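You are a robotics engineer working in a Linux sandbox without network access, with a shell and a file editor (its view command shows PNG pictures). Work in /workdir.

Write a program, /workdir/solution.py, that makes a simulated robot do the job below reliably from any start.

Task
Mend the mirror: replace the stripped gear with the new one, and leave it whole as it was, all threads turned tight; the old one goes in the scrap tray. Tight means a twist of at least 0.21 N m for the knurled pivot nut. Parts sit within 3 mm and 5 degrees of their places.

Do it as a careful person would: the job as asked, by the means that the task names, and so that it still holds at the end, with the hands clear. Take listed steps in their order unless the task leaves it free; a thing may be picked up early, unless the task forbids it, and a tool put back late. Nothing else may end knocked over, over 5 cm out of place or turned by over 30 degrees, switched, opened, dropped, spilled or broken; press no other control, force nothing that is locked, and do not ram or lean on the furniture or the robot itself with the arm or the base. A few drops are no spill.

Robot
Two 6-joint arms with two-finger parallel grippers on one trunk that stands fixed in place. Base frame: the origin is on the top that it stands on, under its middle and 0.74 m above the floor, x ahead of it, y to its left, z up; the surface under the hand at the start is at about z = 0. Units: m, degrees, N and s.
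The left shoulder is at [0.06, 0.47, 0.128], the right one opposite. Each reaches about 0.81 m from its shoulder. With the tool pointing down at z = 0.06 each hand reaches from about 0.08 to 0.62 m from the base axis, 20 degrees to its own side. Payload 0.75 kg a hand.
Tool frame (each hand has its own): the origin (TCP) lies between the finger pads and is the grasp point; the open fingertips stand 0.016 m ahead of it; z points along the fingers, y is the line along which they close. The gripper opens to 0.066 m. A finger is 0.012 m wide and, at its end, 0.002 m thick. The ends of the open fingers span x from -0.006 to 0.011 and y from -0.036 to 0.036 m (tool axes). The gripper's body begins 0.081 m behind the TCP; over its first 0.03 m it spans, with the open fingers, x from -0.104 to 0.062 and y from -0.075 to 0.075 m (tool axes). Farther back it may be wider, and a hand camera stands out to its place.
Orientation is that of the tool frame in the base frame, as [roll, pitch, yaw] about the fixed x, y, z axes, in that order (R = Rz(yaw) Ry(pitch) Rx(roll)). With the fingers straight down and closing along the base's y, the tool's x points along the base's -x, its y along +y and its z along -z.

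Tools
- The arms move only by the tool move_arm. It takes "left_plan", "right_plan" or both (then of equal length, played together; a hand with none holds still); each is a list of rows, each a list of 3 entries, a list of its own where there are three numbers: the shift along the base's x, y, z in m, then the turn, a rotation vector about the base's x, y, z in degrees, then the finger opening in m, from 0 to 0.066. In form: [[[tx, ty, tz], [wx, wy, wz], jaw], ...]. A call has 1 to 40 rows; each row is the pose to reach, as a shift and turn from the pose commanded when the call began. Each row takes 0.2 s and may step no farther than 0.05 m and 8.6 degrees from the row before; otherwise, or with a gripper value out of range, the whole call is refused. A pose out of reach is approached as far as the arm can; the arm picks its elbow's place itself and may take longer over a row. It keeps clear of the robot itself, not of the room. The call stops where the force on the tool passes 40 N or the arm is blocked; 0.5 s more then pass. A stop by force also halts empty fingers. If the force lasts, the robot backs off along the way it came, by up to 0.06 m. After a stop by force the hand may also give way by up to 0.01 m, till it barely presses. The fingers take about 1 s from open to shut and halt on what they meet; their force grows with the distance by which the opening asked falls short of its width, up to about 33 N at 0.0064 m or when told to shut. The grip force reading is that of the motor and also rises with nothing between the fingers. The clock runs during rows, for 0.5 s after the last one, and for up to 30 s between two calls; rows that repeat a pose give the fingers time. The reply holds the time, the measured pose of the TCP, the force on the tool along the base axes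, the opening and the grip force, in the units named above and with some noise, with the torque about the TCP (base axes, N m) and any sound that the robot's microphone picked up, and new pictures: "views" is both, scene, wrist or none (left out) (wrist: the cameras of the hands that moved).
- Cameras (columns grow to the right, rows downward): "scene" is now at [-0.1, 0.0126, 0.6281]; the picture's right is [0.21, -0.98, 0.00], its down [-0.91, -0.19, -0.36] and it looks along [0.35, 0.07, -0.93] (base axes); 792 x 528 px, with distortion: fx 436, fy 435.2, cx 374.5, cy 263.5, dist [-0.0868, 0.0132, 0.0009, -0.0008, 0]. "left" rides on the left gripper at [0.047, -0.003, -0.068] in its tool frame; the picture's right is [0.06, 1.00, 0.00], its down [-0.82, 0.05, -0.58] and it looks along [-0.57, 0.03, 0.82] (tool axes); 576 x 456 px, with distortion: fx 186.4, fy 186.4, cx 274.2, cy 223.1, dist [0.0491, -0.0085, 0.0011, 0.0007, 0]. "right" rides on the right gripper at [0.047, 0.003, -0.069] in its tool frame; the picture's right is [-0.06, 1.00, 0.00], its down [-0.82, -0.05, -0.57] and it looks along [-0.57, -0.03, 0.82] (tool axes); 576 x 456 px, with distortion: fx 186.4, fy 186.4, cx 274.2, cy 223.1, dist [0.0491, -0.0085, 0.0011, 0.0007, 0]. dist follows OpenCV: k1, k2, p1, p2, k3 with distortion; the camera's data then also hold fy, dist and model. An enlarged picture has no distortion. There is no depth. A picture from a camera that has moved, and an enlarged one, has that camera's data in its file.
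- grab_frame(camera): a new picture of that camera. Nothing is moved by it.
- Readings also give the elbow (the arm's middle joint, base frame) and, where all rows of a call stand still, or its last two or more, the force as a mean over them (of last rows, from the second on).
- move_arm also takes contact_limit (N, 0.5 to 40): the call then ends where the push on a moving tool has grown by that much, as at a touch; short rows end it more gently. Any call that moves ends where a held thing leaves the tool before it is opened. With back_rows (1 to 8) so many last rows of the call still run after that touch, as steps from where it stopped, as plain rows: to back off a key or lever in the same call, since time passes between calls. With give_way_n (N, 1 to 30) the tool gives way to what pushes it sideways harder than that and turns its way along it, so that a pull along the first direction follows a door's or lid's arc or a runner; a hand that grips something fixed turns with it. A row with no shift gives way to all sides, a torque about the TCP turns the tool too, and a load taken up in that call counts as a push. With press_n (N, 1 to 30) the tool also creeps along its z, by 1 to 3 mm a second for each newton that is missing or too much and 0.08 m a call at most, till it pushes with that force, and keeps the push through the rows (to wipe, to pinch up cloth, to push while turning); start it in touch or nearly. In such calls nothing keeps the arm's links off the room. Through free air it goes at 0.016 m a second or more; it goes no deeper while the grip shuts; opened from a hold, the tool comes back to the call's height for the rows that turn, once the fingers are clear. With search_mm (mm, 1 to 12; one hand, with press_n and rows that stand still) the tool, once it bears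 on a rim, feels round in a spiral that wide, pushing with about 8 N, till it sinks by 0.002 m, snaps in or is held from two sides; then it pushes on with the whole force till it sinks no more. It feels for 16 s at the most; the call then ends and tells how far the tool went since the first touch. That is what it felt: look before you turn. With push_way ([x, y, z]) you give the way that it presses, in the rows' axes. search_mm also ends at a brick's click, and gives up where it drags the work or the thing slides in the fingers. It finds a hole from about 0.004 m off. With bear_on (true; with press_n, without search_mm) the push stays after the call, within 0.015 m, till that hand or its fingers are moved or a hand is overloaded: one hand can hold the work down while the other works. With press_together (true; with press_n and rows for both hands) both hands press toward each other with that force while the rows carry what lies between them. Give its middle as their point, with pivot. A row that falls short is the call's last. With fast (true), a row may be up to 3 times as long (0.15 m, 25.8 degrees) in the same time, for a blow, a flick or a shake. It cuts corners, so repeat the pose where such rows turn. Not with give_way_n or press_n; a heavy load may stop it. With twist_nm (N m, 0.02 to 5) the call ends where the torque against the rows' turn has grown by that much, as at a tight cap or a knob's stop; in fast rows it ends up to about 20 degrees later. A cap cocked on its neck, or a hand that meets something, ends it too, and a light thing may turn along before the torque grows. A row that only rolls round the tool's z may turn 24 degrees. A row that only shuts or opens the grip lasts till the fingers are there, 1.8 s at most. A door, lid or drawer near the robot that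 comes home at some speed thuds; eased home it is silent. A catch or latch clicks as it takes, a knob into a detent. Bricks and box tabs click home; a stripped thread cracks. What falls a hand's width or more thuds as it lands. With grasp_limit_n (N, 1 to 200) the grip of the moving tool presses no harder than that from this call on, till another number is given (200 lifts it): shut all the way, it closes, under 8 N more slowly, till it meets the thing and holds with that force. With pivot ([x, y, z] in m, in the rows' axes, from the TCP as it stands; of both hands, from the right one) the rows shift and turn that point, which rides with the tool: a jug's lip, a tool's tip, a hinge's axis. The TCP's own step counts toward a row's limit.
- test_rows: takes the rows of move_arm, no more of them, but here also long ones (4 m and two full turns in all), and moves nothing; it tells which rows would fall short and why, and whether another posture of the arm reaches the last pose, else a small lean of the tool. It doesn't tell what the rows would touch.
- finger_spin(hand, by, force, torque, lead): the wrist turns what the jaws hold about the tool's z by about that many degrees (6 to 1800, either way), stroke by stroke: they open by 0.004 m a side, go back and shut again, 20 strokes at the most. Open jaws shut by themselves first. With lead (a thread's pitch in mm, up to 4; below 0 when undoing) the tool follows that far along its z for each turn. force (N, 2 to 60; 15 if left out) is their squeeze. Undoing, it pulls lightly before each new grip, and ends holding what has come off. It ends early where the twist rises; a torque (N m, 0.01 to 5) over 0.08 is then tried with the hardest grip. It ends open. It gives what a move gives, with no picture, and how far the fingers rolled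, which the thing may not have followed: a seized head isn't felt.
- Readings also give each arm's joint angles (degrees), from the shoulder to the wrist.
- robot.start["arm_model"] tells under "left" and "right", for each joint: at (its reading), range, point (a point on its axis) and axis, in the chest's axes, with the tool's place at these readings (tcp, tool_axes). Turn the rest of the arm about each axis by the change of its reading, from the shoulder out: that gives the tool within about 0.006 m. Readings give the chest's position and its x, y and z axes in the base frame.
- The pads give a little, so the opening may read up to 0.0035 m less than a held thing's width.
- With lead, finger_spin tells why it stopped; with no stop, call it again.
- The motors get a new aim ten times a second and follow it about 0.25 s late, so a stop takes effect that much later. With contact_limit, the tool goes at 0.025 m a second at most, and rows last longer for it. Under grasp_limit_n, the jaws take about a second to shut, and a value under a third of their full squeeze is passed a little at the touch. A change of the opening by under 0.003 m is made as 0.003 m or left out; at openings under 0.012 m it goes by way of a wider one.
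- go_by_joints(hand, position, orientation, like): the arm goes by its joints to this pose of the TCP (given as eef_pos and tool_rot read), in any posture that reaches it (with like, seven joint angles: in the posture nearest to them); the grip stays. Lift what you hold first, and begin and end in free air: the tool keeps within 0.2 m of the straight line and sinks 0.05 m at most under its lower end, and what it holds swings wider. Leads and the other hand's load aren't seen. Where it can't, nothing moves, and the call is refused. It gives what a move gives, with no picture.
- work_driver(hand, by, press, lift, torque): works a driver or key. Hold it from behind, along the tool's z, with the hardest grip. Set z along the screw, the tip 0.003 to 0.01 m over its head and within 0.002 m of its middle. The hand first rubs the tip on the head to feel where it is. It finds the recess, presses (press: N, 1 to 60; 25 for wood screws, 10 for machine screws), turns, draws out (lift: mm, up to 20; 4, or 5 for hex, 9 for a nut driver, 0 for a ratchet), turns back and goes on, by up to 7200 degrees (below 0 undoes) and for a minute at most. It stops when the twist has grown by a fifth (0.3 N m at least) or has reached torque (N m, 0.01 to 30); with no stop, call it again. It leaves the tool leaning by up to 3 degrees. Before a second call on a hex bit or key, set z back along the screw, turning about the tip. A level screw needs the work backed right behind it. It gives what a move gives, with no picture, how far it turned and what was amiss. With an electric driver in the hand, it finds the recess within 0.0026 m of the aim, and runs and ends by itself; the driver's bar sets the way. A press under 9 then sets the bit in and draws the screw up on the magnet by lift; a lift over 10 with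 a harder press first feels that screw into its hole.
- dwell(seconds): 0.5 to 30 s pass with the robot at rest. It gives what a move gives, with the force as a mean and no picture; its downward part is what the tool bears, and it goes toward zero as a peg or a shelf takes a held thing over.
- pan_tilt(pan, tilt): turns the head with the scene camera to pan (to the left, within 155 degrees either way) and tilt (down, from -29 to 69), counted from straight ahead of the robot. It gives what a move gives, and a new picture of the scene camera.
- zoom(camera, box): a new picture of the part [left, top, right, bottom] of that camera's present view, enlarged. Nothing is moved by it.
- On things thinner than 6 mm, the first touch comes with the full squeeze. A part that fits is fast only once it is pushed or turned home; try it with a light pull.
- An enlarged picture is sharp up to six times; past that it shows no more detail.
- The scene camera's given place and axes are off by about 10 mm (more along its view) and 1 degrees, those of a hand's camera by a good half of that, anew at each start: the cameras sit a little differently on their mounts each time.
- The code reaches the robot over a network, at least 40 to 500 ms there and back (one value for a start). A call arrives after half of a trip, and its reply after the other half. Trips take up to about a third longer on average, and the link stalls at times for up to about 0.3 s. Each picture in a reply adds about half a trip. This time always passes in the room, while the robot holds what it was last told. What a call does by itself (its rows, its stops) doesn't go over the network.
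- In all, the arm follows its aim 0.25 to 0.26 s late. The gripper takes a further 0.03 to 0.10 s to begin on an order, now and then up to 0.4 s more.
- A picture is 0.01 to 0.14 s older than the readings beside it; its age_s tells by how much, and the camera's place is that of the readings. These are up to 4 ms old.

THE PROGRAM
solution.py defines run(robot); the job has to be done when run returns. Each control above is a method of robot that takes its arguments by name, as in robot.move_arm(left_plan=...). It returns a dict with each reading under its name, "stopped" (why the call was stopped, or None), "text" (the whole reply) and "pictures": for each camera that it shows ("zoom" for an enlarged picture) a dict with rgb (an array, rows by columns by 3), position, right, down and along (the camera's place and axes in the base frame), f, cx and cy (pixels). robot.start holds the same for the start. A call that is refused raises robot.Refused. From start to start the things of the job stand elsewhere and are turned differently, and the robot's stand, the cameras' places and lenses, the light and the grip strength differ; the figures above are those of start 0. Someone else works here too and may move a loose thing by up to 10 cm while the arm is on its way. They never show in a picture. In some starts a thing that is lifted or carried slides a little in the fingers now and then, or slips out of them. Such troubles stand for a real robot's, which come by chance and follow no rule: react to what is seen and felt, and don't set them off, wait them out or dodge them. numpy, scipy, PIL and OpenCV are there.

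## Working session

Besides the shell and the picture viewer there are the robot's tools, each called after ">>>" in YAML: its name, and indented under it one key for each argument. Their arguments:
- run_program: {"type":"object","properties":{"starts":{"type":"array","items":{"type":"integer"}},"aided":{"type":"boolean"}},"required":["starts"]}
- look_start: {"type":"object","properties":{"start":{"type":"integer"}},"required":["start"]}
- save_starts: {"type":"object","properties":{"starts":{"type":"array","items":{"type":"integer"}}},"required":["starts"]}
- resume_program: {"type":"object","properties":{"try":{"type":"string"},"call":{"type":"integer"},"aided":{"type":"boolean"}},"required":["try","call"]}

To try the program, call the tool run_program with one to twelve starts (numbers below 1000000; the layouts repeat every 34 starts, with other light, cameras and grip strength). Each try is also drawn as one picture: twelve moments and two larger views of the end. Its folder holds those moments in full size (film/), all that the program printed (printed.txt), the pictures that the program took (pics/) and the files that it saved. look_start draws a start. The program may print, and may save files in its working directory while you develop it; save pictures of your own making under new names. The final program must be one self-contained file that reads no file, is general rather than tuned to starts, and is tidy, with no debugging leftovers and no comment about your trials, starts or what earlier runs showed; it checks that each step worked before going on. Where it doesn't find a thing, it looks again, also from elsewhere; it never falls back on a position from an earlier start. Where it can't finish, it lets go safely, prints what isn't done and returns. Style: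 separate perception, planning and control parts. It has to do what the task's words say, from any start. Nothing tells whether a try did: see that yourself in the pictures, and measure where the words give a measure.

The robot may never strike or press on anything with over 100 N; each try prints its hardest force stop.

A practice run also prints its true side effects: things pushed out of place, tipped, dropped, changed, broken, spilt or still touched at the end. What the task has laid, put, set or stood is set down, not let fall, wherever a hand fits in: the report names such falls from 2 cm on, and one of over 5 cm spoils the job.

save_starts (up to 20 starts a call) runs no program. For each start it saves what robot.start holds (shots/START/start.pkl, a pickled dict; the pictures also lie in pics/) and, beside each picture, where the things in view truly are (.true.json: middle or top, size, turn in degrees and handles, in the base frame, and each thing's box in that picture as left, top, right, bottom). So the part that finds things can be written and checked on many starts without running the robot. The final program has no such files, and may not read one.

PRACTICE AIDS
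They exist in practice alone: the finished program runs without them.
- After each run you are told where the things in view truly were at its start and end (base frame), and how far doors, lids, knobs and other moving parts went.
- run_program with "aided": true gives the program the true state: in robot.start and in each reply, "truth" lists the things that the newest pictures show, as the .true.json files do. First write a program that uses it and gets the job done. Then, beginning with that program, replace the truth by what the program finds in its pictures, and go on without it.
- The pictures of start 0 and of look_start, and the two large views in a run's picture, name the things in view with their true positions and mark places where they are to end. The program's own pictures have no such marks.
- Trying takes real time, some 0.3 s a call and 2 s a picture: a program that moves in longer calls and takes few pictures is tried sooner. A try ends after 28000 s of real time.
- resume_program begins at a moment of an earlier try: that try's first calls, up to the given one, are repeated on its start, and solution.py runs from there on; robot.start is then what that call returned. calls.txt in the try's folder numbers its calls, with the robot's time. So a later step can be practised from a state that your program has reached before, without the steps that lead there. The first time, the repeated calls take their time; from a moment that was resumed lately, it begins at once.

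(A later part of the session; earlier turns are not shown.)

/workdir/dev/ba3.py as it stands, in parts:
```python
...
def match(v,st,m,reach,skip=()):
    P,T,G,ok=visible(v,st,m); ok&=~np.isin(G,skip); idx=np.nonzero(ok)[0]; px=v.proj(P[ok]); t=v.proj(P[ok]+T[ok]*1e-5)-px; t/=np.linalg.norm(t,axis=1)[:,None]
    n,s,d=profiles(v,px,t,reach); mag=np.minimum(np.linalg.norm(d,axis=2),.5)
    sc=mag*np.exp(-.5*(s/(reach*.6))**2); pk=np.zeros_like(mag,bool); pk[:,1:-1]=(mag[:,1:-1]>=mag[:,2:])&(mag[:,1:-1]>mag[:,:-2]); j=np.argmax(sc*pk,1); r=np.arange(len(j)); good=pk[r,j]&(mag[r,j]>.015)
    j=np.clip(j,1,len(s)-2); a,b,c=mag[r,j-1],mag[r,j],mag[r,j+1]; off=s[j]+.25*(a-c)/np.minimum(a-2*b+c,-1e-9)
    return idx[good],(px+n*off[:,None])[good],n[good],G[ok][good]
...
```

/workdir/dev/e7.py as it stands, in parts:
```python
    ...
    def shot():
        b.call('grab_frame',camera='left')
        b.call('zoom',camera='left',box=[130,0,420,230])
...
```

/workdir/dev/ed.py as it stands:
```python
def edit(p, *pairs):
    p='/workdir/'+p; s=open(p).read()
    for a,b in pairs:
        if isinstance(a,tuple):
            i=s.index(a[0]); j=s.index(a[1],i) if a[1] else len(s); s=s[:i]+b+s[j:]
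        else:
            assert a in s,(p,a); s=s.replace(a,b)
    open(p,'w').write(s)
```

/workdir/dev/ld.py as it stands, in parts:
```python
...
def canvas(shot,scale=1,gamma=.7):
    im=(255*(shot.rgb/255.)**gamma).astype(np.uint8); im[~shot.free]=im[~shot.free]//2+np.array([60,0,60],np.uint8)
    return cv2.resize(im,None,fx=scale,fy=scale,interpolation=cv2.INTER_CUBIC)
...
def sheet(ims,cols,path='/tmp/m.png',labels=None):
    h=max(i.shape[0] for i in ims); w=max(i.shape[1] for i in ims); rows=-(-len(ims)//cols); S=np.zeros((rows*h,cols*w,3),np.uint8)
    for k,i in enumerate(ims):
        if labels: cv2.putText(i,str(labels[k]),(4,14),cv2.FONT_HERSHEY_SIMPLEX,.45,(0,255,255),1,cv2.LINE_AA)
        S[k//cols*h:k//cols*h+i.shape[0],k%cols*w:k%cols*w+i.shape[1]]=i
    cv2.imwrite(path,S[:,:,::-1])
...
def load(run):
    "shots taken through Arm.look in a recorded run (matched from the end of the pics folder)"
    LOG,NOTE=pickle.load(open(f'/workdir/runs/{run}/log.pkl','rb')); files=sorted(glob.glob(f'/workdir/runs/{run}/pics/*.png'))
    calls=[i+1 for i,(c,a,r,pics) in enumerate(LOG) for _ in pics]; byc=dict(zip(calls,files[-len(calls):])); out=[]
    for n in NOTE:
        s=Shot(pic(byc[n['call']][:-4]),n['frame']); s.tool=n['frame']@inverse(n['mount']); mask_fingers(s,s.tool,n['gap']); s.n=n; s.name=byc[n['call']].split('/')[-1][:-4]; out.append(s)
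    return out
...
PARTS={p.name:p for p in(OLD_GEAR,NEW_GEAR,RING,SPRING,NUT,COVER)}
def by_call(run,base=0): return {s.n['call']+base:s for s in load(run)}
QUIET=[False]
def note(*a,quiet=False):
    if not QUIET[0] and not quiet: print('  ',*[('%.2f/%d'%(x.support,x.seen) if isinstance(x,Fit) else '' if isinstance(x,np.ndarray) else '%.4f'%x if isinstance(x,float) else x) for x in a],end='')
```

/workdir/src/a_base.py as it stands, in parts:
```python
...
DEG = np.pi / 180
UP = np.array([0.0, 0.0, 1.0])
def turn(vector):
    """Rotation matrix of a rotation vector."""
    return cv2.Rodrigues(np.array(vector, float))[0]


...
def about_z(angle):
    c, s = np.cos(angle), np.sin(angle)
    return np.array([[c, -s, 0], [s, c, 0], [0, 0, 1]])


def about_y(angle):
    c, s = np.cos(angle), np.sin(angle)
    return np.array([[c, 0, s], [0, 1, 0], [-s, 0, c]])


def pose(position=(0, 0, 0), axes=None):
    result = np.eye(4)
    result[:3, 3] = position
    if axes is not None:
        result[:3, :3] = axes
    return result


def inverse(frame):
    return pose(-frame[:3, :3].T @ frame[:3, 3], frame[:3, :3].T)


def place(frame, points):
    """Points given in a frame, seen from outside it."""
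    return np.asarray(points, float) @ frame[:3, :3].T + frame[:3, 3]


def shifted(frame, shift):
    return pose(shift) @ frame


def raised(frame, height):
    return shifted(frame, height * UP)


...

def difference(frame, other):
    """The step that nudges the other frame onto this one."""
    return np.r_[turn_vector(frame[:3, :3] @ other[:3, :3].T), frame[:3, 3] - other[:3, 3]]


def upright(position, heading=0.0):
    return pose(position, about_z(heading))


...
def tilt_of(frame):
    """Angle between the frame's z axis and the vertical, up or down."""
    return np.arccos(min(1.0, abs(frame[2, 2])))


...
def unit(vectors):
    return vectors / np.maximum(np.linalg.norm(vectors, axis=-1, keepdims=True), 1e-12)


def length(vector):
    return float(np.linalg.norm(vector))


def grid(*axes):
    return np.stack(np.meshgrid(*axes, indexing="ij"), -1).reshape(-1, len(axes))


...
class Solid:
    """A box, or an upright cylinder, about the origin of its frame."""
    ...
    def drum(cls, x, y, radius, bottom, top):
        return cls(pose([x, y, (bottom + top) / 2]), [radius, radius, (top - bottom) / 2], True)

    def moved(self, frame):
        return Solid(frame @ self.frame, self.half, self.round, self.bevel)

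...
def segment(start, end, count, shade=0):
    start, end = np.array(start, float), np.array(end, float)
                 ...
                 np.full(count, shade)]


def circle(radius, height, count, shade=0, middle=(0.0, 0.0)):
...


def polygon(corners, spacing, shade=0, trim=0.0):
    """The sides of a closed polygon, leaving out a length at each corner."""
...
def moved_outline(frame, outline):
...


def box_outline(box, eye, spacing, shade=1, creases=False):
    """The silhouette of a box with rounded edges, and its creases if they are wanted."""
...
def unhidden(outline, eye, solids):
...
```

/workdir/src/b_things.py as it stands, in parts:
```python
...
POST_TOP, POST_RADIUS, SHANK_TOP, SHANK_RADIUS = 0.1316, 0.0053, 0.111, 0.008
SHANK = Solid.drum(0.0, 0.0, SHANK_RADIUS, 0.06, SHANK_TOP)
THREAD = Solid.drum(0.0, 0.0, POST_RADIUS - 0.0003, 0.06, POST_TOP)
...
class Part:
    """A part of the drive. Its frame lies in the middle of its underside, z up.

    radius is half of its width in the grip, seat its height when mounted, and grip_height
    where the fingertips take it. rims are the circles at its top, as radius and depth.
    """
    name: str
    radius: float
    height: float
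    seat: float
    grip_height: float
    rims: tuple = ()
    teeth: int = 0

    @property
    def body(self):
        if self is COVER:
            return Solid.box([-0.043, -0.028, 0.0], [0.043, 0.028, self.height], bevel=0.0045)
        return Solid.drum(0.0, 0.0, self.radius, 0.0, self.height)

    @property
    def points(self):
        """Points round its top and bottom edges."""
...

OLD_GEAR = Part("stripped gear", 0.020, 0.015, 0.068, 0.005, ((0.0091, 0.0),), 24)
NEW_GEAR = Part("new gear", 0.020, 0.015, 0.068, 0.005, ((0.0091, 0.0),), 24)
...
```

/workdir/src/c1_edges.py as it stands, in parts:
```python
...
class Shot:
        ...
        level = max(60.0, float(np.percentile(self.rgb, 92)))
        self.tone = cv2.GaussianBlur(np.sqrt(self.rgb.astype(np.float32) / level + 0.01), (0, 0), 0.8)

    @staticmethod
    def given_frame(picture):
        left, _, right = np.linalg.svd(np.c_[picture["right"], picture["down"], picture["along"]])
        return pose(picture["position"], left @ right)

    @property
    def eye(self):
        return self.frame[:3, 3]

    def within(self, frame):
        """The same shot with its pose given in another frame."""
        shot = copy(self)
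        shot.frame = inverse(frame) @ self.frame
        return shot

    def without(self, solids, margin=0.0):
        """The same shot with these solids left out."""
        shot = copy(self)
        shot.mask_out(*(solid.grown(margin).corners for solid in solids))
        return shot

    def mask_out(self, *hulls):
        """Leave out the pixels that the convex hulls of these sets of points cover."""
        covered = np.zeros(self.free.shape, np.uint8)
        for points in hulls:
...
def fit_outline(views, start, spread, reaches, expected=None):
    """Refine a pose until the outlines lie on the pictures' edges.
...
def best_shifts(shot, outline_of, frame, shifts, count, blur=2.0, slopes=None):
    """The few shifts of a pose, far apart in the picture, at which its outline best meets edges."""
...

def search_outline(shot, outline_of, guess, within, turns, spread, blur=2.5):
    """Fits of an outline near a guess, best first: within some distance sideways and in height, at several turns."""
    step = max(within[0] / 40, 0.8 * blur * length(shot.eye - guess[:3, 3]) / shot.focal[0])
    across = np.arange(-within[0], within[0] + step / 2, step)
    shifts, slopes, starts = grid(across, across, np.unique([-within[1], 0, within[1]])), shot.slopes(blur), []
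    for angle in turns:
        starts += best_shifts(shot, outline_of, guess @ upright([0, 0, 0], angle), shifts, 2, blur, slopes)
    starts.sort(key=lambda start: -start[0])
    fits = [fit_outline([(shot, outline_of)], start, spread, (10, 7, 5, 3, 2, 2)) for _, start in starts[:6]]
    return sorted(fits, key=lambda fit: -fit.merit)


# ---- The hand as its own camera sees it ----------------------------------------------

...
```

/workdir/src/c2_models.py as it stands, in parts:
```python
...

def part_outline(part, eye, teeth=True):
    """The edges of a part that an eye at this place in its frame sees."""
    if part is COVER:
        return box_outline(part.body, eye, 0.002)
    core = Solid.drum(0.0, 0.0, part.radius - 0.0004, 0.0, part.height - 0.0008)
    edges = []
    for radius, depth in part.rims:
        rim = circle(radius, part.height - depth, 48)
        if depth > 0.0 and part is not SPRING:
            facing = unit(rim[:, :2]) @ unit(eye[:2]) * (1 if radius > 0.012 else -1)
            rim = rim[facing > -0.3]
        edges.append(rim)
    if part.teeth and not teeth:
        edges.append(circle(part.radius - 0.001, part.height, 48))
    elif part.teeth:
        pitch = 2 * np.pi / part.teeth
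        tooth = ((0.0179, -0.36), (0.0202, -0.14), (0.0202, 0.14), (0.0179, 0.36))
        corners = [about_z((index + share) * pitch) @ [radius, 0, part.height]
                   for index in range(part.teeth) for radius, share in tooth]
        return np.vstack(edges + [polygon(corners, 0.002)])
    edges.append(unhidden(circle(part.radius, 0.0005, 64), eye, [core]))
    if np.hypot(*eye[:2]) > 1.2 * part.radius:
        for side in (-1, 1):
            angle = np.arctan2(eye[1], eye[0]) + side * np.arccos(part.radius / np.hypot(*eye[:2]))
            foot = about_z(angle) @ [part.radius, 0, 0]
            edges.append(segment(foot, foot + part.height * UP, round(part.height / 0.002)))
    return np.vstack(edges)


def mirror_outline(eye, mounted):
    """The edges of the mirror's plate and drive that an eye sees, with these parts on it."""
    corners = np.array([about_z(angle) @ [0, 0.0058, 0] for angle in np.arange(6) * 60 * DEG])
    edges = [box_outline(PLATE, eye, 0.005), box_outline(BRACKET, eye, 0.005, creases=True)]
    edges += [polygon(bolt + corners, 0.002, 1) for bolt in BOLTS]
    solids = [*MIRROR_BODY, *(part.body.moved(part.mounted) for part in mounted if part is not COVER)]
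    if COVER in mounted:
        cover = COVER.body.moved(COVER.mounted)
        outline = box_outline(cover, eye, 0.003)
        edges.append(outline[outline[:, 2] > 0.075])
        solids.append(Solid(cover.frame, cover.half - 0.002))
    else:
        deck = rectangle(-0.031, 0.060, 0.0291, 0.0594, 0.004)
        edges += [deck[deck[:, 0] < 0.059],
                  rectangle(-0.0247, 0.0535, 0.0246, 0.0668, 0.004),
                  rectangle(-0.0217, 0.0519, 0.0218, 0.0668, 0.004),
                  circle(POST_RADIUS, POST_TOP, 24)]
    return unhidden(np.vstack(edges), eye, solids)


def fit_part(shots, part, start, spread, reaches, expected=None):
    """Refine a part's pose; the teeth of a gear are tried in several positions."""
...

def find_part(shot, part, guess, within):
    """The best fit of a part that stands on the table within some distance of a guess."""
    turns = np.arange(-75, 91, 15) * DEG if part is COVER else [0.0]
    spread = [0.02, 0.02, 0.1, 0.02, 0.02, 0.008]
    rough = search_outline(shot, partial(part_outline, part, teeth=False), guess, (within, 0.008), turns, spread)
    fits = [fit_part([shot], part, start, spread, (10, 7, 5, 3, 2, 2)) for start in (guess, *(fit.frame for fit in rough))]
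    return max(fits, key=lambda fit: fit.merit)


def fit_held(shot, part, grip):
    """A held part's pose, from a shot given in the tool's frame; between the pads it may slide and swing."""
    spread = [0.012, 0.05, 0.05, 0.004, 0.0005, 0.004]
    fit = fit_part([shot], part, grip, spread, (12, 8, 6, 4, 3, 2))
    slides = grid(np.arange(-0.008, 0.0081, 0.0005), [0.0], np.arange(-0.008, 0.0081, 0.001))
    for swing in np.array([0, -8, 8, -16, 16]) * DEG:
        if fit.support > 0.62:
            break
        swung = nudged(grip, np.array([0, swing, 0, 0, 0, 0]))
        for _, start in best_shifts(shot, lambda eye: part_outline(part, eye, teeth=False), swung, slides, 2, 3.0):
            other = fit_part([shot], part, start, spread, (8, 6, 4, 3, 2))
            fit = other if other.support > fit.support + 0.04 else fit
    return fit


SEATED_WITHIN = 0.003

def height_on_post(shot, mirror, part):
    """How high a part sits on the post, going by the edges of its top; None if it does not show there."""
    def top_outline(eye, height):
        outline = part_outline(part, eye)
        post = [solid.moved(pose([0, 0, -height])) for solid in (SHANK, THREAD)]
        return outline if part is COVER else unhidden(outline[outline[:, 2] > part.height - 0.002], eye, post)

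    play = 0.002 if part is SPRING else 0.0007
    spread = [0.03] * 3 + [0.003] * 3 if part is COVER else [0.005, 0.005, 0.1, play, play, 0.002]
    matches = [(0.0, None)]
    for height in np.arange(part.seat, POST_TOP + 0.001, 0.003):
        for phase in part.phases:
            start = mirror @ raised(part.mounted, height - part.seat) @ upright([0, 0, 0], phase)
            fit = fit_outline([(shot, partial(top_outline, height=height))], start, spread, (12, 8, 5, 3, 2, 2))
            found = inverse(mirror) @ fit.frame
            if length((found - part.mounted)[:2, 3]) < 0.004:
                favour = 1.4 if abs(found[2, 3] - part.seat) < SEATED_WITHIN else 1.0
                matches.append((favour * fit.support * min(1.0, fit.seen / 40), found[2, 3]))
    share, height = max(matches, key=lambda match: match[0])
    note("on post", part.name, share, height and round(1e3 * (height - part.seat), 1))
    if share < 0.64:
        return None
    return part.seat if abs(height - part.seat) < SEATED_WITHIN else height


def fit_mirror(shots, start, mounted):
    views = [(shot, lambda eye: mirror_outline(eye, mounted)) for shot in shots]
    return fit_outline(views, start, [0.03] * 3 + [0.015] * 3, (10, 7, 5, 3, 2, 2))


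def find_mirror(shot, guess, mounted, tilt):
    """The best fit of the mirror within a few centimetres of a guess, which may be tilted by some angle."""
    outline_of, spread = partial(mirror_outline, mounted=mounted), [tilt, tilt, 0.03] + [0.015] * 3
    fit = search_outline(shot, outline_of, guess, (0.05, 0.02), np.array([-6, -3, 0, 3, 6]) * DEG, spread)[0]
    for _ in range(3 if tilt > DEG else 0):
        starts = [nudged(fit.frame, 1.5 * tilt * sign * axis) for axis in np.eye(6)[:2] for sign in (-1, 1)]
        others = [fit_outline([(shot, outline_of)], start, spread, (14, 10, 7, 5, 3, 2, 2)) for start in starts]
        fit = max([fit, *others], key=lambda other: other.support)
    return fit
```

```bash
cd /workdir/dev; cat > falls.py <<'E'
"""list the induced falls of runs with the truth after the fall and the pictures that follow"""
from ld import *
import re
def falls(run):
    LOG,NOTE=pickle.load(open(f'/workdir/runs/{run}/log.pkl','rb')); L=open(f'/workdir/runs/{run}/notes.txt').read().split('\n'); out=[]
    for i,l in enumerate(L):
        m=re.match(r'\[(\d+)\] DROP (.*) near',l)
        if not m: continue
        c=int(m[1]); name=m[2]; ns=[n for n in NOTE if n['call']>c][:2]
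        if not ns: continue
        t=[t for k in range(c+2,min(len(LOG),ns[-1]['call']+14)) for t in LOG[k][2].get('truth') or [] if t['name'].endswith(name)]
        sc=[x for x in L[i:i+8] if 'on post' in x]
        out.append(dict(run=run,call=c,name=name,t=t[0] if t else None,mirror=ns[0]['mirror'],calls=[n['call'] for n in ns],score=sc[0].split(name)[-1] if sc else ''))
    return out
if __name__=='__main__':
    for run in sys.argv[1:]:
        for f in falls(run):
            t=f['t']; print(run[-2:],f['call'],f['name'][-6:],f['calls'],t and (1e3*place(inverse(f['mirror']),t['centre'])).round(0),t and round(t['tilt']),f['score'])
E
python3 falls.py $(cd ../runs; ls -d 026_*)
```

```text
34 93 ot nut [98, 99] [  2.  -7. 133.] 0  0.7078 12.0000
34 126 spring [131, 134] [  4.  -6. 104.] 0 
34 173 t ring [178, 179] [-173.   54.    2.] 0 [182] on post stripped gear 1.0531 0.8000
34 190 d gear [195, 196] [ 45. 200.  20.] 90 
34 256 w gear [261, 264] [ 3. -7. 75.] 0 
35 104 ot nut [109, 110] [ -38. -133.   15.] 90  0.7000 -0.7000
35 140 spring [145, 146] [-170.    4.    9.] 0 [149] on post thrust ring 1.1964 0.7000
35 156 t ring [161, 162] [ 7. -4. 86.] 0  1.2963 1.6000
35 190 d gear [195, 196] [ 7. -5. 74.] 0  1.1200 0.8000
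35 233 w gear [238, 239] [ 7. -5. 74.] 0  1.3504 0.1000
35 257  cover [262, 263] [ -79. -170.   36.] 0 
36 96 ot nut [101, 104] [ -1.   7. 122.] 0 
36 210 t ring [215, 216] [-0.  7. 86.] 0 [222] on post stripped gear 0.7186 -1.1000
36 228 d gear [233, 234] [-0.  7. 74.] 0  0.7426 -0.5000
36 261 w gear [266, 267] [ 2292. -1247.  -702.] 90  0.7500 -0.0000
36 282  cover [287, 288] [-201.   20.   36.] 0 
39 94 ot nut [99, 100] [-82. 172.   6.] 180 [104] on post pivot spring 1.1978 0.6000
39 111 spring [116, 119] [-857. -992. -740.] 180 
39 158 t ring [163, 164] [ 6.  7. 87.] 0 
39 225 d gear [230, 231] [ 6.  7. 75.] 0  0.6000 1.5000
39 292 w gear [297, 298] [-188.   36.    5.] 0 
39 314  cover [319, 321] None None  0.4594 -0.6000
40 96 ot nut [101, 102] [ 11.   2. 133.] 0  0.7727 11.5000
40 130 spring [135, 138] [ 12.   1. 104.] 0 
40 178 t ring [183, 184] [12.  2. 87.] 0  0.7193 -1.7000
40 215 d gear [220, 221] [12.  2. 75.] 0  1.1646 0.3000
40 252 w gear [257, 258] [-208.   67.    5.] 0 
40 275  cover [280, 281] [-91. 196.  26.] 90 
44 98 ot nut [103, 104] None None [107] on post pivot spring 1.2495 -0.5000
44 112 spring [117, 118] None None  1.1742 -0.6000
44 152 t ring [157, 158] [ -64. -108.    3.] 180 [161] on post stripped gear 1.0807 1.0000
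44 172 d gear [177, 178] [  49. -122.    7.] 0 
44 190 w gear [195, 196] [-148.   92.    5.] 0 
44 214  cover [219, 220] [-214.  -43.   36.] 0 
45 97 ot nut [102, 106] [-399. -551. -736.] 0 
45 158 spring [163, 166] [  6.   3. 104.] 0 
45 201 t ring [206, 207] [-173.   -4.    2.] 0 [210] on post stripped gear 1.1298 0.4000
45 214 d gear [219, 220] [ 7.  1. 75.] 0  1.1565 0.8000
45 253 w gear [258, 259] [  8. -93.   7.] 180  0.4094 21.1000
45 278  cover [283, 285] [ -6. 261.  26.] 90  0.4141 25.7000
46 96 ot nut [101, 102] [ -1.  -5. 133.] 0  0.8782 11.2000
46 131 spring [136, 137] [-98. 117.  11.] 0 [140] on post thrust ring 1.2727 0.8000
46 147 t ring [152, 153] [-48. 150.   3.] 180 [156] on post stripped gear 1.0930 0.7000
46 164 d gear [169, 170] [135. 150.   8.] 180 
46 183 w gear [188, 189] [-2040. -2510.  -741.] 90  0.3609 25.9000
50 99 ot nut [104, 105] [ -36. -177.    6.] 0 [108] on post pivot spring 0.9800 -0.1000
50 115 spring [120, 123] [  1.  -2. 103.] 0 
50 159 t ring [164, 165] [ 2. -0. 86.] 0  0.9036 0.8000
50 197 d gear [202, 203] [ 18. -98.   7.] 0 
50 212 w gear [217, 218] [-251.  -41.    4.] 0 
51 93 ot nut [98, 99] [  2.  -3. 133.] 0  0.9091 11.7000
51 126 spring [131, 132] [  2.  -4. 104.] 0  0.3692 -0.5000
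51 174 t ring [179, 180] [ 3. -3. 87.] 0  0.8829 1.9000
51 218 d gear [223, 224] [ 2. -3. 75.] 0 
51 237 w gear [242, 243] [ -2. 143.   7.] 0  0.7125 0.4000
52 182 t ring [187, 188] [ 8. -7. 91.] 0 [194] on post stripped gear 0.6566 0.6000
52 212 d gear [217, 218] [ 8. -7. 79.] 0 
53 99 ot nut [104, 109] [ 51. -46.  19.] 180 
53 129 spring [134, 137] [-874. 1980. -742.] 90 
53 174 t ring [179, 180] [ 9. 10. 87.] 0  1.2234 1.2000
53 208 d gear [213, 214] [ 9. 10. 75.] 0  1.1322 0.2000
53 246 w gear [251, 252] [-79. -84.   6.] 0 
```

```bash
cd /workdir/dev; cat > t_search.py <<'E'
from ld import *
import re,collections
D=collections.defaultdict(list)
for run in sys.argv[1:]:
    LOG,NOTE=pickle.load(open(f'/workdir/runs/{run}/log.pkl','rb'))
    for l in open(f'/workdir/runs/{run}/notes.txt'):
        m=re.match(r'\[(\d+)\] search (.*) (\d\.\d\d)/(\d+).*mm \[(.*)\]',l)
        if not m: continue
        c=int(m[1]); g=np.array(m[5].split(),float); t=[t for k in range(max(0,c-8),c) for t in LOG[k][2].get('truth') or [] if t['name'].endswith(m[2])]
        d=length((np.array(t[-1]['centre'])-g)[:2]) if t else 9; cam=LOG[c-1][1].get('camera')
        D[m[2],d<.035].append('%s/%s%s%s'%(m[3][2:],m[4],'h' if cam=='scene' else '','' if d>.035 or t[-1]['tilt']%180<5 or t[-1]['tilt']%180>175 else 'T') + ('(%s:%d)'%(run[-2:],c) if (d<.035)!=(float(m[3])>.65) else ''))
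for k in sorted(D): print(k,len(D[k]),' '.join(sorted(D[k],reverse=not k[1])[:14]))
E
python3 t_search.py $(cd ../runs; ls -d 025_* 026_*)
```

```text
('drive cover', False) 14 74/97(46:237) 61/71 54/48 46/192h 41/192h 41/192 36/192 34/192 33/124h 26/119 25/120 23/113 21/192h 00/192h(39:324)
('drive cover', True) 6 00/124 00/192 00/192h 46/192hT(40:284) 52/192T(40:281) 65/189T(45:286)
('new gear', False) 1 23/144
('new gear', True) 28 00/144 00/144 00/144h 88/144 88/144h 90/144 91/144h 92/144 92/144h 92/144h 93/144h 93/144h 94/144 94/144
('pivot nut', False) 44 91/201(44:104) 70/44(53:119) 54/204 53/34 50/70 44/203 41/202 35/204 35/204 34/192 34/163 29/203 29/202 29/202
('pivot nut', True) 3 87/150 89/199 90/67
('pivot spring', True) 2 95/151 99/117
('stripped gear', False) 34 55/93 42/144 33/144 32/65 30/70 26/144 26/144 23/144 22/144h 22/144 22/144 21/144 19/144 18/144
('stripped gear', True) 10 28/78T(34:230) 37/144T(34:197) 40/144T(34:206) 40/144T(34:217) 42/144T(34:221) 51/144T(34:210) 71/144 76/144 85/144 88/144
('thrust ring', False) 25 34/113 24/198 22/123 21/57 20/198 18/199 17/77 17/197 16/198 16/198 15/200 15/198h 13/199 13/198
('thrust ring', True) 5 78/192 90/195 90/197 90/198 90/199
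```

```bash
cd /workdir; grep -E "search .* 0.00/" runs/02[56]_*/notes.txt | cut -c1-170 | head -20; grep -B3 -A6 -E "search new gear 0.00/" runs/026_start46/notes.txt runs/026_start36/notes.txt | cut -c1-150 | head -30
```

```text
runs/026_start39/notes.txt:[250] search stripped gear 0.00/140 [0. 0. 0.] deg [0. 0. 0.] mm [0.3636 0.4504 0.    ]
```

```bash
cd /workdir/dev; grep -E "search|FELL" ../runs/026_start35/notes.txt ../runs/026_start45/notes.txt ../runs/026_start53/notes.txt | cut -c18-150 | grep -v -E " 0\.[0-2][0-9]/" | head -40; cat > t_pics.py <<'E'
from ld import *
ims=[];labels=[]
for a in sys.argv[1:]:
    run,calls=a.split(':'); S=by_call(run)
    for c in map(int,calls.split(',')):
        if c in S: ims.append(cv2.resize(canvas(S[c]),None,fx=.7,fy=.7,interpolation=cv2.INTER_AREA)); labels.append('%s %d'%(run[-7:],c))
sheet(ims,4,labels=labels)
E
python3 t_pics.py 026_start34:197,206,210,230 026_start35:110,112,113 026_start53:104,109,119 025_start11:30 026_start40:281 026_start45:286
```

```text
35/notes.txt:[17] search new gear 0.97/144 [0.2 0.2 9.7] deg [ 0.8 -0.4 -1.3] mm [0.2769 0.0834 0.    ]
35/notes.txt:[110] FELL pivot nut true [-0.038 -0.133  0.014] size [0.032, 0.032, 0.014] found post
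35/notes.txt:[146] search pivot spring 0.95/151 [-0.2 -0.   0. ] deg [-4.5  6.4 -3.9] mm [0.1527 0.2783 0.    ]
35/notes.txt:[146] FELL pivot spring true [-0.17   0.004  0.009] size [0.028, 0.028, 0.024] found [-0.178  0.005  0.009]
35/notes.txt:[162] FELL thrust ring true [ 0.006 -0.005  0.086] size [0.036, 0.036, 0.01] found post
35/notes.txt:[196] FELL stripped gear true [ 0.007 -0.004  0.074] size [0.04, 0.04, 0.015] found post
35/notes.txt:[239] FELL new gear true [ 0.007 -0.004  0.074] size [0.04, 0.04, 0.015] found post
35/notes.txt:[265] search drive cover 1.00/192 [-0.2 -0.6 58.3] deg [-3.   3.7 -1. ] mm [-0.0211  0.1945  0.    ]
35/notes.txt:[265] FELL drive cover true [-0.079 -0.17   0.036] size [0.086, 0.056, 0.077] found [-0.088 -0.165  0.036]
45/notes.txt:[17] search new gear 0.88/144 [ 0.1  0.1 -1.7] deg [-0.5  1.1  0.1] mm [ 0.3358 -0.1563  0.    ]
45/notes.txt:[107] search pivot nut 0.44/203 [-0.9  0.  -0. ] deg [26.4 20.7 16.6] mm [-0.0325 -0.0586  0.    ]
45/notes.txt:[115] search pivot nut 0.53/34 [-0.2  0.3 -0. ] deg [-15.1   0.7   0.6] mm [-0.0795 -0.0087  0.    ]
45/notes.txt:[139] FELL pivot nut true [-0.399 -0.551 -0.736] size [0.032, 0.032, 0.014] found None
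45/notes.txt:[181] FELL pivot spring true [0.006 0.003 0.104] size [0.028, 0.028, 0.024] found None
45/notes.txt:[207] search thrust ring 0.90/195 [-0.5 -0.6 -0.1] deg [0.3 0.5 2.5] mm [ 0.2194 -0.3407  0.    ]
45/notes.txt:[207] FELL thrust ring true [-0.173 -0.004  0.002] size [0.036, 0.036, 0.01] found [-0.183  0.001  0.002]
45/notes.txt:[220] FELL stripped gear true [0.007 0.001 0.074] size [0.04, 0.04, 0.015] found post
45/notes.txt:[262] search new gear 0.99/144 [-0.5  0.4  7.9] deg [-0.5  0.9 -0.2] mm [ 0.3113 -0.1555  0.    ]
45/notes.txt:[262] FELL new gear true [ 0.008 -0.093  0.007] size [0.04, 0.04, 0.015] found [ 0.001 -0.094  0.006]
45/notes.txt:[286] search drive cover 0.65/189 [ -2.4   0.4 -84.7] deg [ 12.4 -14.   -3.4] mm [-0.047 -0.17   0.   ]
45/notes.txt:[286] FELL drive cover true [-0.005  0.262  0.027] size [0.086, 0.056, 0.077] found [-0.02   0.253  0.037]
53/notes.txt:[19] search new gear 1.00/144 [-0.1  0.  -4.5] deg [-1.4  1.1  2.3] mm [ 0.2624 -0.3568  0.    ]
53/notes.txt:[119] search pivot nut 0.70/44 [-0.6  0.1  0.1] deg [-18.4 -18.9  -0. ] mm [-0.1071 -0.2848  0.    ]
53/notes.txt:[119] FELL pivot nut true [ 0.051 -0.046  0.019] size [0.032, 0.032, 0.014] found [-0.046  0.299  0.005]
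53/notes.txt:[157] FELL pivot spring true [-1.102  3.946 -0.753] size [0.028, 0.028, 0.024] found None
53/notes.txt:[180] FELL thrust ring true [0.009 0.009 0.087] size [0.036, 0.036, 0.01] found post
53/notes.txt:[214] FELL stripped gear true [0.009 0.01  0.075] size [0.04, 0.04, 0.015] found post
53/notes.txt:[252] search new gear 0.95/144 [-0.2 -0.3  7.8] deg [-2.4 -0.2  1.1] mm [ 0.2637 -0.3464  0.    ]
53/notes.txt:[252] FELL new gear true [-0.079 -0.084  0.006] size [0.04, 0.04, 0.015] found [-0.086 -0.087  0.006]
53/notes.txt:[275] FELL drive cover true [0.025 0.011 0.102] size [0.086, 0.056, 0.077] found post
```

View /tmp/m.png

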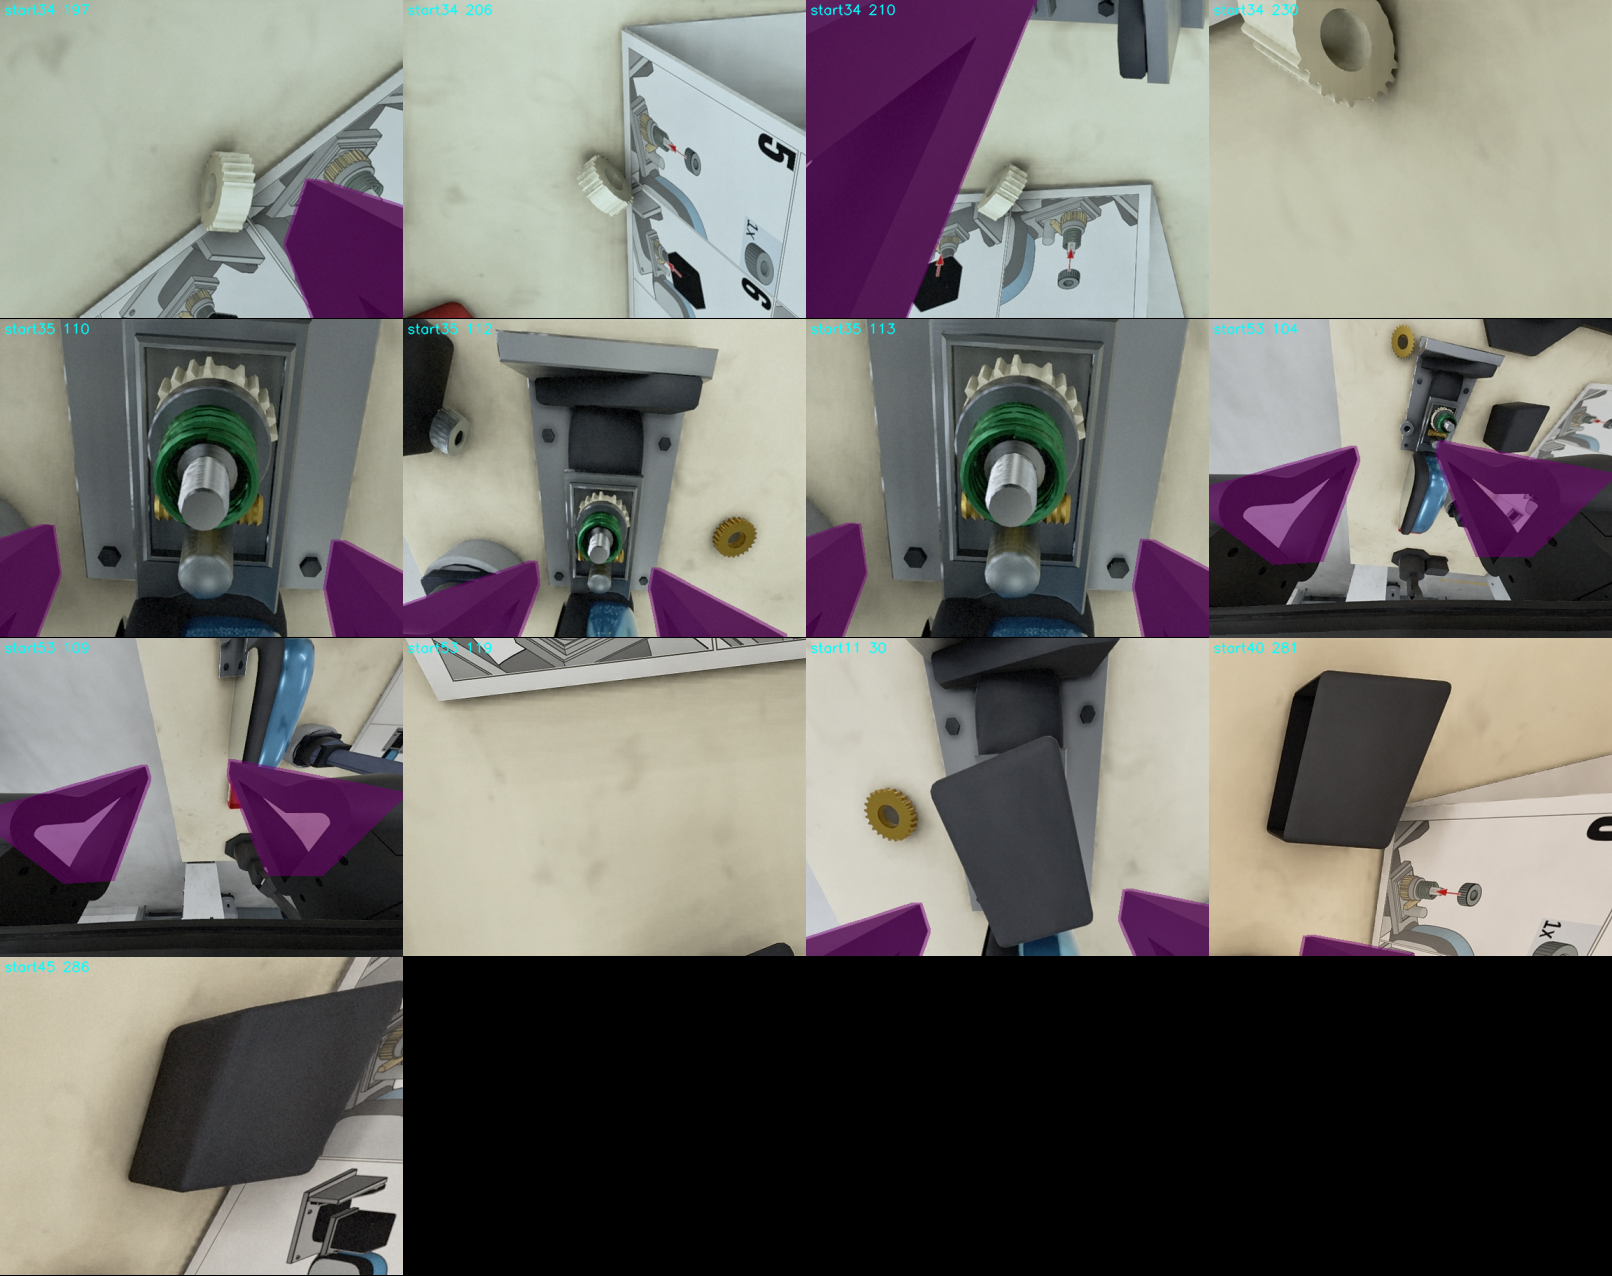

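```bash
cd /workdir/dev; sed -n '/take off the pivot nut/,/take off the thrust/p' ../runs/026_start36/notes.txt | grep -v -E "feel" | cut -c1-140 | tail -32; python3 - <<'E'
import pickle
LOG,NOTE=pickle.load(open('/workdir/runs/026_start36/log.pkl','rb')); last=None
for i,l in enumerate(LOG[:200]):
    for t in l[2].get('truth') or []:
        if 'nut' in t['name'] and (t['centre'],t['yaw'])!=last: last=(t['centre'],t['yaw']); print(i+1,last,t['tilt'])
E
```

```text
[105] search pivot nut 0.21/204 [-0.7  0.5 -0. ] deg [-24.2 -18.4  14.2] mm [ 0.237  -0.3312  0.    ]
[106] search pivot nut 0.34/163 [0.3 0.5 0.1] deg [21.7 10.4 23.1] mm [0.0333 0.1745 0.    ]
[109] search pivot nut 0.09/154 [-0.   0.1 -0. ] deg [-5.4  2.7 -1.3] mm [-0.0634 -0.3516  0.    ]
[110] search pivot nut 0.41/202 [-0.3  0.2  0. ] deg [-27.1  17.7  -8.7] mm [ 0.1682 -0.1658  0.    ]
[111] search pivot nut 0.35/204 [-0.7  0.5 -0.1] deg [-10.9 -41.7  -7.4] mm [ 0.3325 -0.3653  0.    ]
[112] search pivot nut 0.09/203 [-0.6  0.4  0. ] deg [-15.4  25.9   9.6] mm [0.0161 0.3574 0.    ]
[115] search pivot nut 0.35/204 [ 0.4  1.3 -0. ] deg [-19.1 -27.5  -4.7] mm [ 0.2497 -0.1842  0.    ]
[118] search pivot nut 0.16/128 [ 0.1  0.1 -0. ] deg [-11.7 -19.3   8.1] mm [-0.0644 -0.3645  0.    ]
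[119] search pivot nut 0.16/204 [-1.3 -0.5 -0.1] deg [-18.5 -14.6 -16. ] mm [ 0.1695 -0.162   0.    ]
[125] find mirror right 0.94/214 [-1.4 -0.  -0.4] deg [  4.6 -11.9  -3.2] mm
[125] offsets [0.5, -0.0, -0.4, 0.7, -0.8, 0.3]
[130] search pivot nut 0.23/56 [-1.  -0.4 -0. ] deg [ -8.1 -15.1 -15.7] mm [ 0.6112 -0.438   0.    ]
[131] search pivot nut 0.25/180 [-0.3  0.1 -0. ] deg [ -1.7 -11.6 -17.1] mm [ 0.309  -0.3245  0.    ]
[134] search pivot nut 0.08/144 [0.3 0.3 0. ] deg [19.1  7.3  4.4] mm [-0.0394  0.1577  0.    ]
[135] search pivot nut 0.29/202 [-0.3 -0.1 -0. ] deg [-19.6 -20.  -16.7] mm [ 0.2427 -0.3371  0.    ]
[138] search pivot nut 0.24/186 [-0.7  0.6  0. ] deg [ -1.7 -26.6  -4.6] mm [ 0.3096 -0.3302  0.    ]
[138] FELL pivot nut true [-0.001  0.007  0.122] size [0.032, 0.032, 0.014] found None
[138] TROUBLE the pivot nut is not to be found
[144] EXTRA
[147] EXTRA
== take off the pivot spring call 147 t 234.1
[150] sight post  0.75/617 [-0.1  0.   0. ] deg [-0.  -0.1 -0.1] mm
[150] on post pivot spring 0.3385 0.9000
[155] STOP stopped in row 6 (left hand): the force on the tool passed its limit at 46 N (the readings are from after the stop); the commande
[156] TROUBLE the pivot spring slipped from the fingers
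[161] sight post  0.73/603 [0.3 0.1 0. ] deg [-0.4  0.4  0.4] mm
[161] on post pivot spring 0.3846 -0.3000
[164] spot tray 0.9483
[181] TROUBLE the pivot spring is not to be found
[187] EXTRA
[190] EXTRA
== take off the thrust ring call 190 t 317.6
40 ([0.135, 0.0, 0.124], -90.0) 0
46 ([0.135, 0.0, 0.125], 123.0) 0
50 ([0.135, 0.0, 0.126], -18.0) 0
53 ([0.135, 0.0, 0.126], -17.0) 0
54 ([0.135, 0.0, 0.127], -157.0) 0
57 ([0.135, 0.0, 0.127], -156.0) 0
58 ([0.135, 0.0, 0.128], 63.0) 0
63 ([0.135, 0.0, 0.129], -79.0) 0
66 ([0.135, 0.0, 0.129], -78.0) 0
67 ([0.135, 0.0, 0.13], 141.0) 0
71 ([0.135, 0.0, 0.131], 0.0) 0
72 ([0.135, 0.0, 0.131], 1.0) 0
75 ([0.135, 0.0, 0.132], -141.0) 0
76 ([0.135, 0.0, 0.132], -142.0) 0
82 ([0.135, 0.0, 0.132], -140.0) 0
83 ([0.135, 0.0, 0.133], 79.0) 0
84 ([0.135, 0.0, 0.134], 79.0) 0
85 ([0.135, 0.0, 0.133], 79.0) 0
90 ([0.135, 0.0, 0.133], 81.0) 0
91 ([0.135, 0.0, 0.134], -60.0) 0
92 ([0.135, 0.001, 0.139], -60.0) 0
93 ([0.134, 0.001, 0.152], -60.0) 0
96 ([0.135, 0.001, 0.124], -59.0) 0
155 ([0.135, 0.0, 0.129], -59.0) 0
197 ([0.135, 0.0, 0.129], -45.0) 0
```

```bash
cd /workdir/dev; cp -r ../src /tmp/src_before_recovery; python3 - <<'E'
from ed import edit
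edit('src/b_things.py',
('''    where the fingertips take it. rims are the circles at its top, as radius and depth.
    """''','''    where the fingertips take it. likeness is the share of its outline that shows as edges
    in a good picture; rims are the circles at its top, as radius and depth.
    """'''),
('''    grip_height: float
''','''    grip_height: float
    likeness: float
'''),
('''    @property
    def mounted(self):''','''    @property
    def flip(self):
        """Its pose when it is turned over where it stands; all but the cover are the same either way up."""
        return pose(self.height * UP, np.diag([1.0, -1.0, -1.0]))

    @property
    def on_side(self):
        """Its pose when it lies on its side where it stood."""
        return pose([-self.height / 2, 0.0, self.radius], about_y(np.pi / 2))

    @property
    def mounted(self):'''),
(('OLD_GEAR = Part',None),'''OLD_GEAR = Part("stripped gear", 0.020, 0.015, 0.068, 0.005, 0.80, ((0.0091, 0.0),), 24)
NEW_GEAR = Part("new gear", 0.020, 0.015, 0.068, 0.005, 0.92, ((0.0091, 0.0),), 24)
RING = Part("thrust ring", 0.018, 0.010, 0.083, 0.003, 0.85,
            ((0.018, 0.0007), (0.0173, 0.0), (0.0095, 0.0), (0.0082, 0.001)))
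SPRING = Part("pivot spring", 0.014, 0.024, 0.093, 0.011, 0.88, ((0.0138, 0.0015), (0.0108, 0.0015)))
NUT = Part("pivot nut", 0.016, 0.014, 0.1168, 0.003, 0.85,
           ((0.016, 0.0005), (0.0155, 0.0), (0.0072, 0.0), (0.0063, 0.0009)))
COVER = Part("drive cover", 0.028, 0.078, 0.0622, 0.050, 0.98)
'''))
edit('src/a_base.py',
('''def difference(frame, other):''','''def spun(frame, angle, pivot):
    """The frame turned about the vertical through one of its own points."""
    middle = place(frame, pivot)
    return upright(middle, angle) @ shifted(frame, -middle)


def difference(frame, other):'''))
edit('src/c1_edges.py',
(('def search_outline','# ---- The hand as its own'),'''def search_outline(shot, outline_of, guesses, within, spread, blur=2.5):
    """Fits of an outline, best first, within some distance sideways and in height of any of several guesses."""
    step = max(within[0] / 40, 0.8 * blur * length(shot.eye - guesses[0][:3, 3]) / shot.focal[0])
    across = np.arange(-within[0], within[0] + step / 2, step)
    shifts, slopes = grid(across, across, np.unique([-within[1], 0, within[1]])), shot.slopes(blur)
    starts = [start for guess in guesses for start in best_shifts(shot, outline_of, guess, shifts, 2, blur, slopes)]
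    starts.sort(key=lambda start: -start[0])
    fits = [fit_outline([(shot, outline_of)], start, spread, (10, 7, 5, 3, 2, 2)) for _, start in starts[:6]]
    return sorted(fits, key=lambda fit: -fit.merit)


'''))
edit('src/c2_models.py',
(('def part_outline','def mirror_outline'),'''def part_outline(part, eye, teeth=True):
    """The edges of a part that an eye at this place in its frame sees."""
    if part is COVER:
        return box_outline(part.body, eye, 0.002)
    if eye[2] < part.height / 2:
        return moved_outline(part.flip, part_outline(part, place(part.flip, eye), teeth))
    core = Solid.drum(0.0, 0.0, part.radius - 0.0004, 0.0, part.height - 0.0008)
    rise = (eye[2] - part.height) / np.hypot(*eye[:2]).clip(1e-6)
    edges = []
    for radius, depth in part.rims if rise > 0.1 else ():
        rim = circle(radius, part.height - depth, 48)
        if depth > 0.0 and part is not SPRING:
            facing = unit(rim[:, :2]) @ unit(eye[:2]) * (1 if radius > 0.012 else -1)
            rim = rim[facing > -0.3]
        edges.append(rim)
    if part.teeth and rise > 0.5:
        return np.vstack(edges + [teeth_outline(part) if teeth else circle(part.radius - 0.001, part.height, 48)])
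    if part.teeth or rise <= 0.1:
        edges.append(unhidden(circle(part.radius, part.height - 0.0005, 64), eye, [core]))
    edges.append(unhidden(circle(part.radius, 0.0005, 64), eye, [core]))
    if np.hypot(*eye[:2]) > 1.2 * part.radius:
        for side in (-1, 1):
            angle = np.arctan2(eye[1], eye[0]) + side * np.arccos(part.radius / np.hypot(*eye[:2]))
            foot = about_z(angle) @ [part.radius, 0, 0]
            edges.append(segment(foot, foot + part.height * UP, round(part.height / 0.002)))
    return np.vstack(edges)


def teeth_outline(gear):
    pitch = 2 * np.pi / gear.teeth
    tooth = ((0.0179, -0.36), (0.0202, -0.14), (0.0202, 0.14), (0.0179, 0.36))
    return polygon([about_z((index + share) * pitch) @ [radius, 0, gear.height]
                    for index in range(gear.teeth) for radius, share in tooth], 0.002)


'''),
(('def find_part','def fit_held'),'''def find_part(shot, part, guess, within, others=None):
    """The best fit of a part within some distance of a guess: turned any way about the vertical, or like other guesses."""
    standing = tilt_of(guess) < STANDING_TILT and others is None
    if others is None:
        turns = [0.0] if standing and part is not COVER else np.arange(-75, 91, 15) * DEG
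        others = [spun(guess, angle, part.height / 2 * UP) for angle in turns]
    spread = [0.02 if standing else 0.1] * 2 + [0.1, 0.02, 0.02, 0.008]
    rough = search_outline(shot, partial(part_outline, part, teeth=False), others, (within, 0.008), spread)
    starts = [guess, *(fit.frame for fit in rough)]
    return max((fit_part([shot], part, start, spread, (10, 7, 5, 3, 2, 2)) for start in starts),
               key=lambda fit: fit.merit)


def recognise(shot, part, guess, within):
    """A part's pose if it shows near a place where it may stand or lie on its side; else None."""
    for stance in (np.eye(4),) if part is COVER else (np.eye(4), part.on_side):
        fit = find_part(shot, part, guess @ stance, within)
        note("search", part.name, fit, guess @ stance, guess[:3, 3])
        if fit.merit > 0.68 * part.likeness:
            return fit.frame
    return None


def find_loose_cover(shot, mirror):
    """The cover's pose if it has come down on the drive, however askew; else None."""
    seat = mirror @ raised(COVER.mounted, 0.006)
    tips = [np.zeros(3), *(15 * DEG * np.vstack([np.eye(3)[:2], -np.eye(3)[:2]]))]
    guesses = [seat @ pose(0.06 * length(tip) * UP, about_z(angle) @ turn(tip))
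               for tip in tips for angle in np.arange(-30, 31, 15) * DEG]
    fit = find_part(shot, COVER, seat, 0.03, guesses)
    note("loose cover", fit, seat)
    return fit.frame if fit.support > 0.62 else None


'''),
(('def height_on_post','def fit_mirror'),'''def match_on_post(shot, mirror, part, heights):
    """How well the edges of a part's top show on the post near any of these heights, and where best."""
    def top_outline(eye, height):
        outline = part_outline(part, eye)
        post = [solid.moved(pose([0, 0, -height])) for solid in (SHANK, THREAD)]
        return outline if part is COVER else unhidden(outline[outline[:, 2] > part.height - 0.002], eye, post)

    play = 0.002 if part is SPRING else 0.0007
    spread = [0.03] * 3 + [0.003] * 3 if part is COVER else [0.005, 0.005, 0.1, play, play, 0.002]
    matches = [(0.0, None)]
    for height, phase in product(heights, part.phases):
        start = mirror @ raised(part.mounted, height - part.seat) @ upright([0, 0, 0], phase)
        fit = fit_outline([(shot, partial(top_outline, height=height))], start, spread, (12, 8, 5, 3, 2, 2))
        found = inverse(mirror) @ fit.frame
        if length((found - part.mounted)[:2, 3]) < 0.004:
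            seated = abs(found[2, 3] - part.seat) < SEATED_WITHIN
            share = fit.support * min(1.0, fit.seen / 40)
            matches.append((1.4 * share, part.seat) if seated else (share, found[2, 3]))
    return max(matches, key=lambda match: match[0])


def height_on_post(shot, mirror, part, below=None):
    """How high a part sits on the post; None if it does not show, or the part that belongs below it shows better."""
    share, height = match_on_post(shot, mirror, part, np.arange(part.seat, POST_TOP + 0.001, 0.003))
    rival = match_on_post(shot, mirror, below, [below.seat])[0] if below else 0.0
    note("on post", part.name, share, height and round(1e3 * (height - part.seat), 1), "rival", rival)
    return height if share > max(0.64, 0.9 * rival) else None


'''),
('''    fit = search_outline(shot, outline_of, guess, (0.05, 0.02), np.array([-6, -3, 0, 3, 6]) * DEG, spread)[0]
''','''    guesses = [guess @ upright([0, 0, 0], angle * DEG) for angle in (-6, -3, 0, 3, 6)]
    fit = search_outline(shot, outline_of, guesses, (0.05, 0.02), spread)[0]
'''),
)
edit('src/b_things.py',('''COVER = Part("drive cover", 0.028, 0.078, 0.0622, 0.050, 0.98)
''','''COVER = Part("drive cover", 0.028, 0.078, 0.0622, 0.050, 0.98)
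STANDING_TILT = 8 * DEG
'''))
E
cat > t_post.py <<'E'
"""on-post scores with rival, for all close post shots of runs, against the truth"""
from ld import *
import collections
QUIET[0]=True; D=collections.defaultdict(list); ORDER=[OLD_GEAR,RING,SPRING,NUT]
for run in sys.argv[1:]:
    LOG,_=pickle.load(open(f'/workdir/runs/{run}/log.pkl','rb')); S=load(run)
    for a,s in zip(S,S[1:]):
        n=s.n
        if n['load'] or n['call']!=a.n['call']+1 or 'drive cover' in n['mounted'] or abs((inverse(n['mirror'])@s.tool)[2,3]-.18)>.006 or length((inverse(n['mirror'])@s.tool)[:2,3])>.01: continue
        T={p.name:t for p in PARTS.values() for k in(n['call']-2,n['call']-1) for t in LOG[k][2].get('truth') or [] if t['name'].endswith(p.name)}
        on={p:T[p.name]['centre'][2]-p.height/2 for p in PARTS.values() if p.name in T and length(place(inverse(n['mirror']),T[p.name]['centre'])[:2])<.02 and T[p.name]['centre'][2]>.06}
        if COVER in on or not on: continue
        top=max(on,key=on.get); m=fit_mirror([a,s],n['mirror'],[PARTS[x] for x in n['mounted']]).frame; i=ORDER.index(OLD_GEAR if top is NEW_GEAR else top)
        if len(on)!=i+1: continue
        sc=lambda p,hs=None: match_on_post(s,m,p,hs or np.arange(p.seat,POST_TOP+.001,.003))[0]
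        below=[p for p in on if p is not top]; below=max(below,key=on.get) if below else None
        D[top.name,'there',on[top]>top.seat+.003].append((sc(top),sc(below,[below.seat]) if below else 0))
        if i<3: D[ORDER[i+1].name,'absent',False].append((sc(ORDER[i+1]),sc(top,[top.seat])))
for k in sorted(D):
    v=np.array(D[k]); acc=v[:,0]>np.maximum(.64,.9*v[:,1]); print(k,len(v),'share',np.percentile(v[:,0],[0,50,100]).round(2),'rival',np.percentile(v[:,1],[0,50,100]).round(2),'accepted',acc.sum())
E
time python3 t_post.py $(cd ../runs; ls -d 026_* 025_start{1,2,3,5,6})
```

```text
('new gear', 'there', False) 6 share [1.35 1.38 1.39] rival [0. 0. 0.] accepted 6
('pivot nut', 'absent', False) 22 share [0.53 0.64 0.73] rival [0.63 1.03 1.23] accepted 1
('pivot nut', 'there', False) 23 share [1.08 1.2  1.31] rival [0.26 0.4  0.49] accepted 23
('pivot nut', 'there', True) 40 share [0.35 0.73 1.02] rival [0.35 0.43 0.58] accepted 37
('pivot spring', 'absent', False) 20 share [0.38 0.47 0.61] rival [1.13 1.22 1.31] accepted 0
('pivot spring', 'there', False) 22 share [0.63 1.03 1.23] rival [0.87 1.02 1.18] accepted 15
('stripped gear', 'there', False) 21 share [0.96 1.09 1.16] rival [0. 0. 0.] accepted 21
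('thrust ring', 'absent', False) 27 share [0.39 0.49 0.7 ] rival [0.93 1.11 1.38] accepted 0
('thrust ring', 'there', False) 20 share [1.13 1.22 1.31] rival [0.56 0.66 0.81] accepted 20
real	1m31.634s
user	1m31.059s
sys	0m0.608s
```

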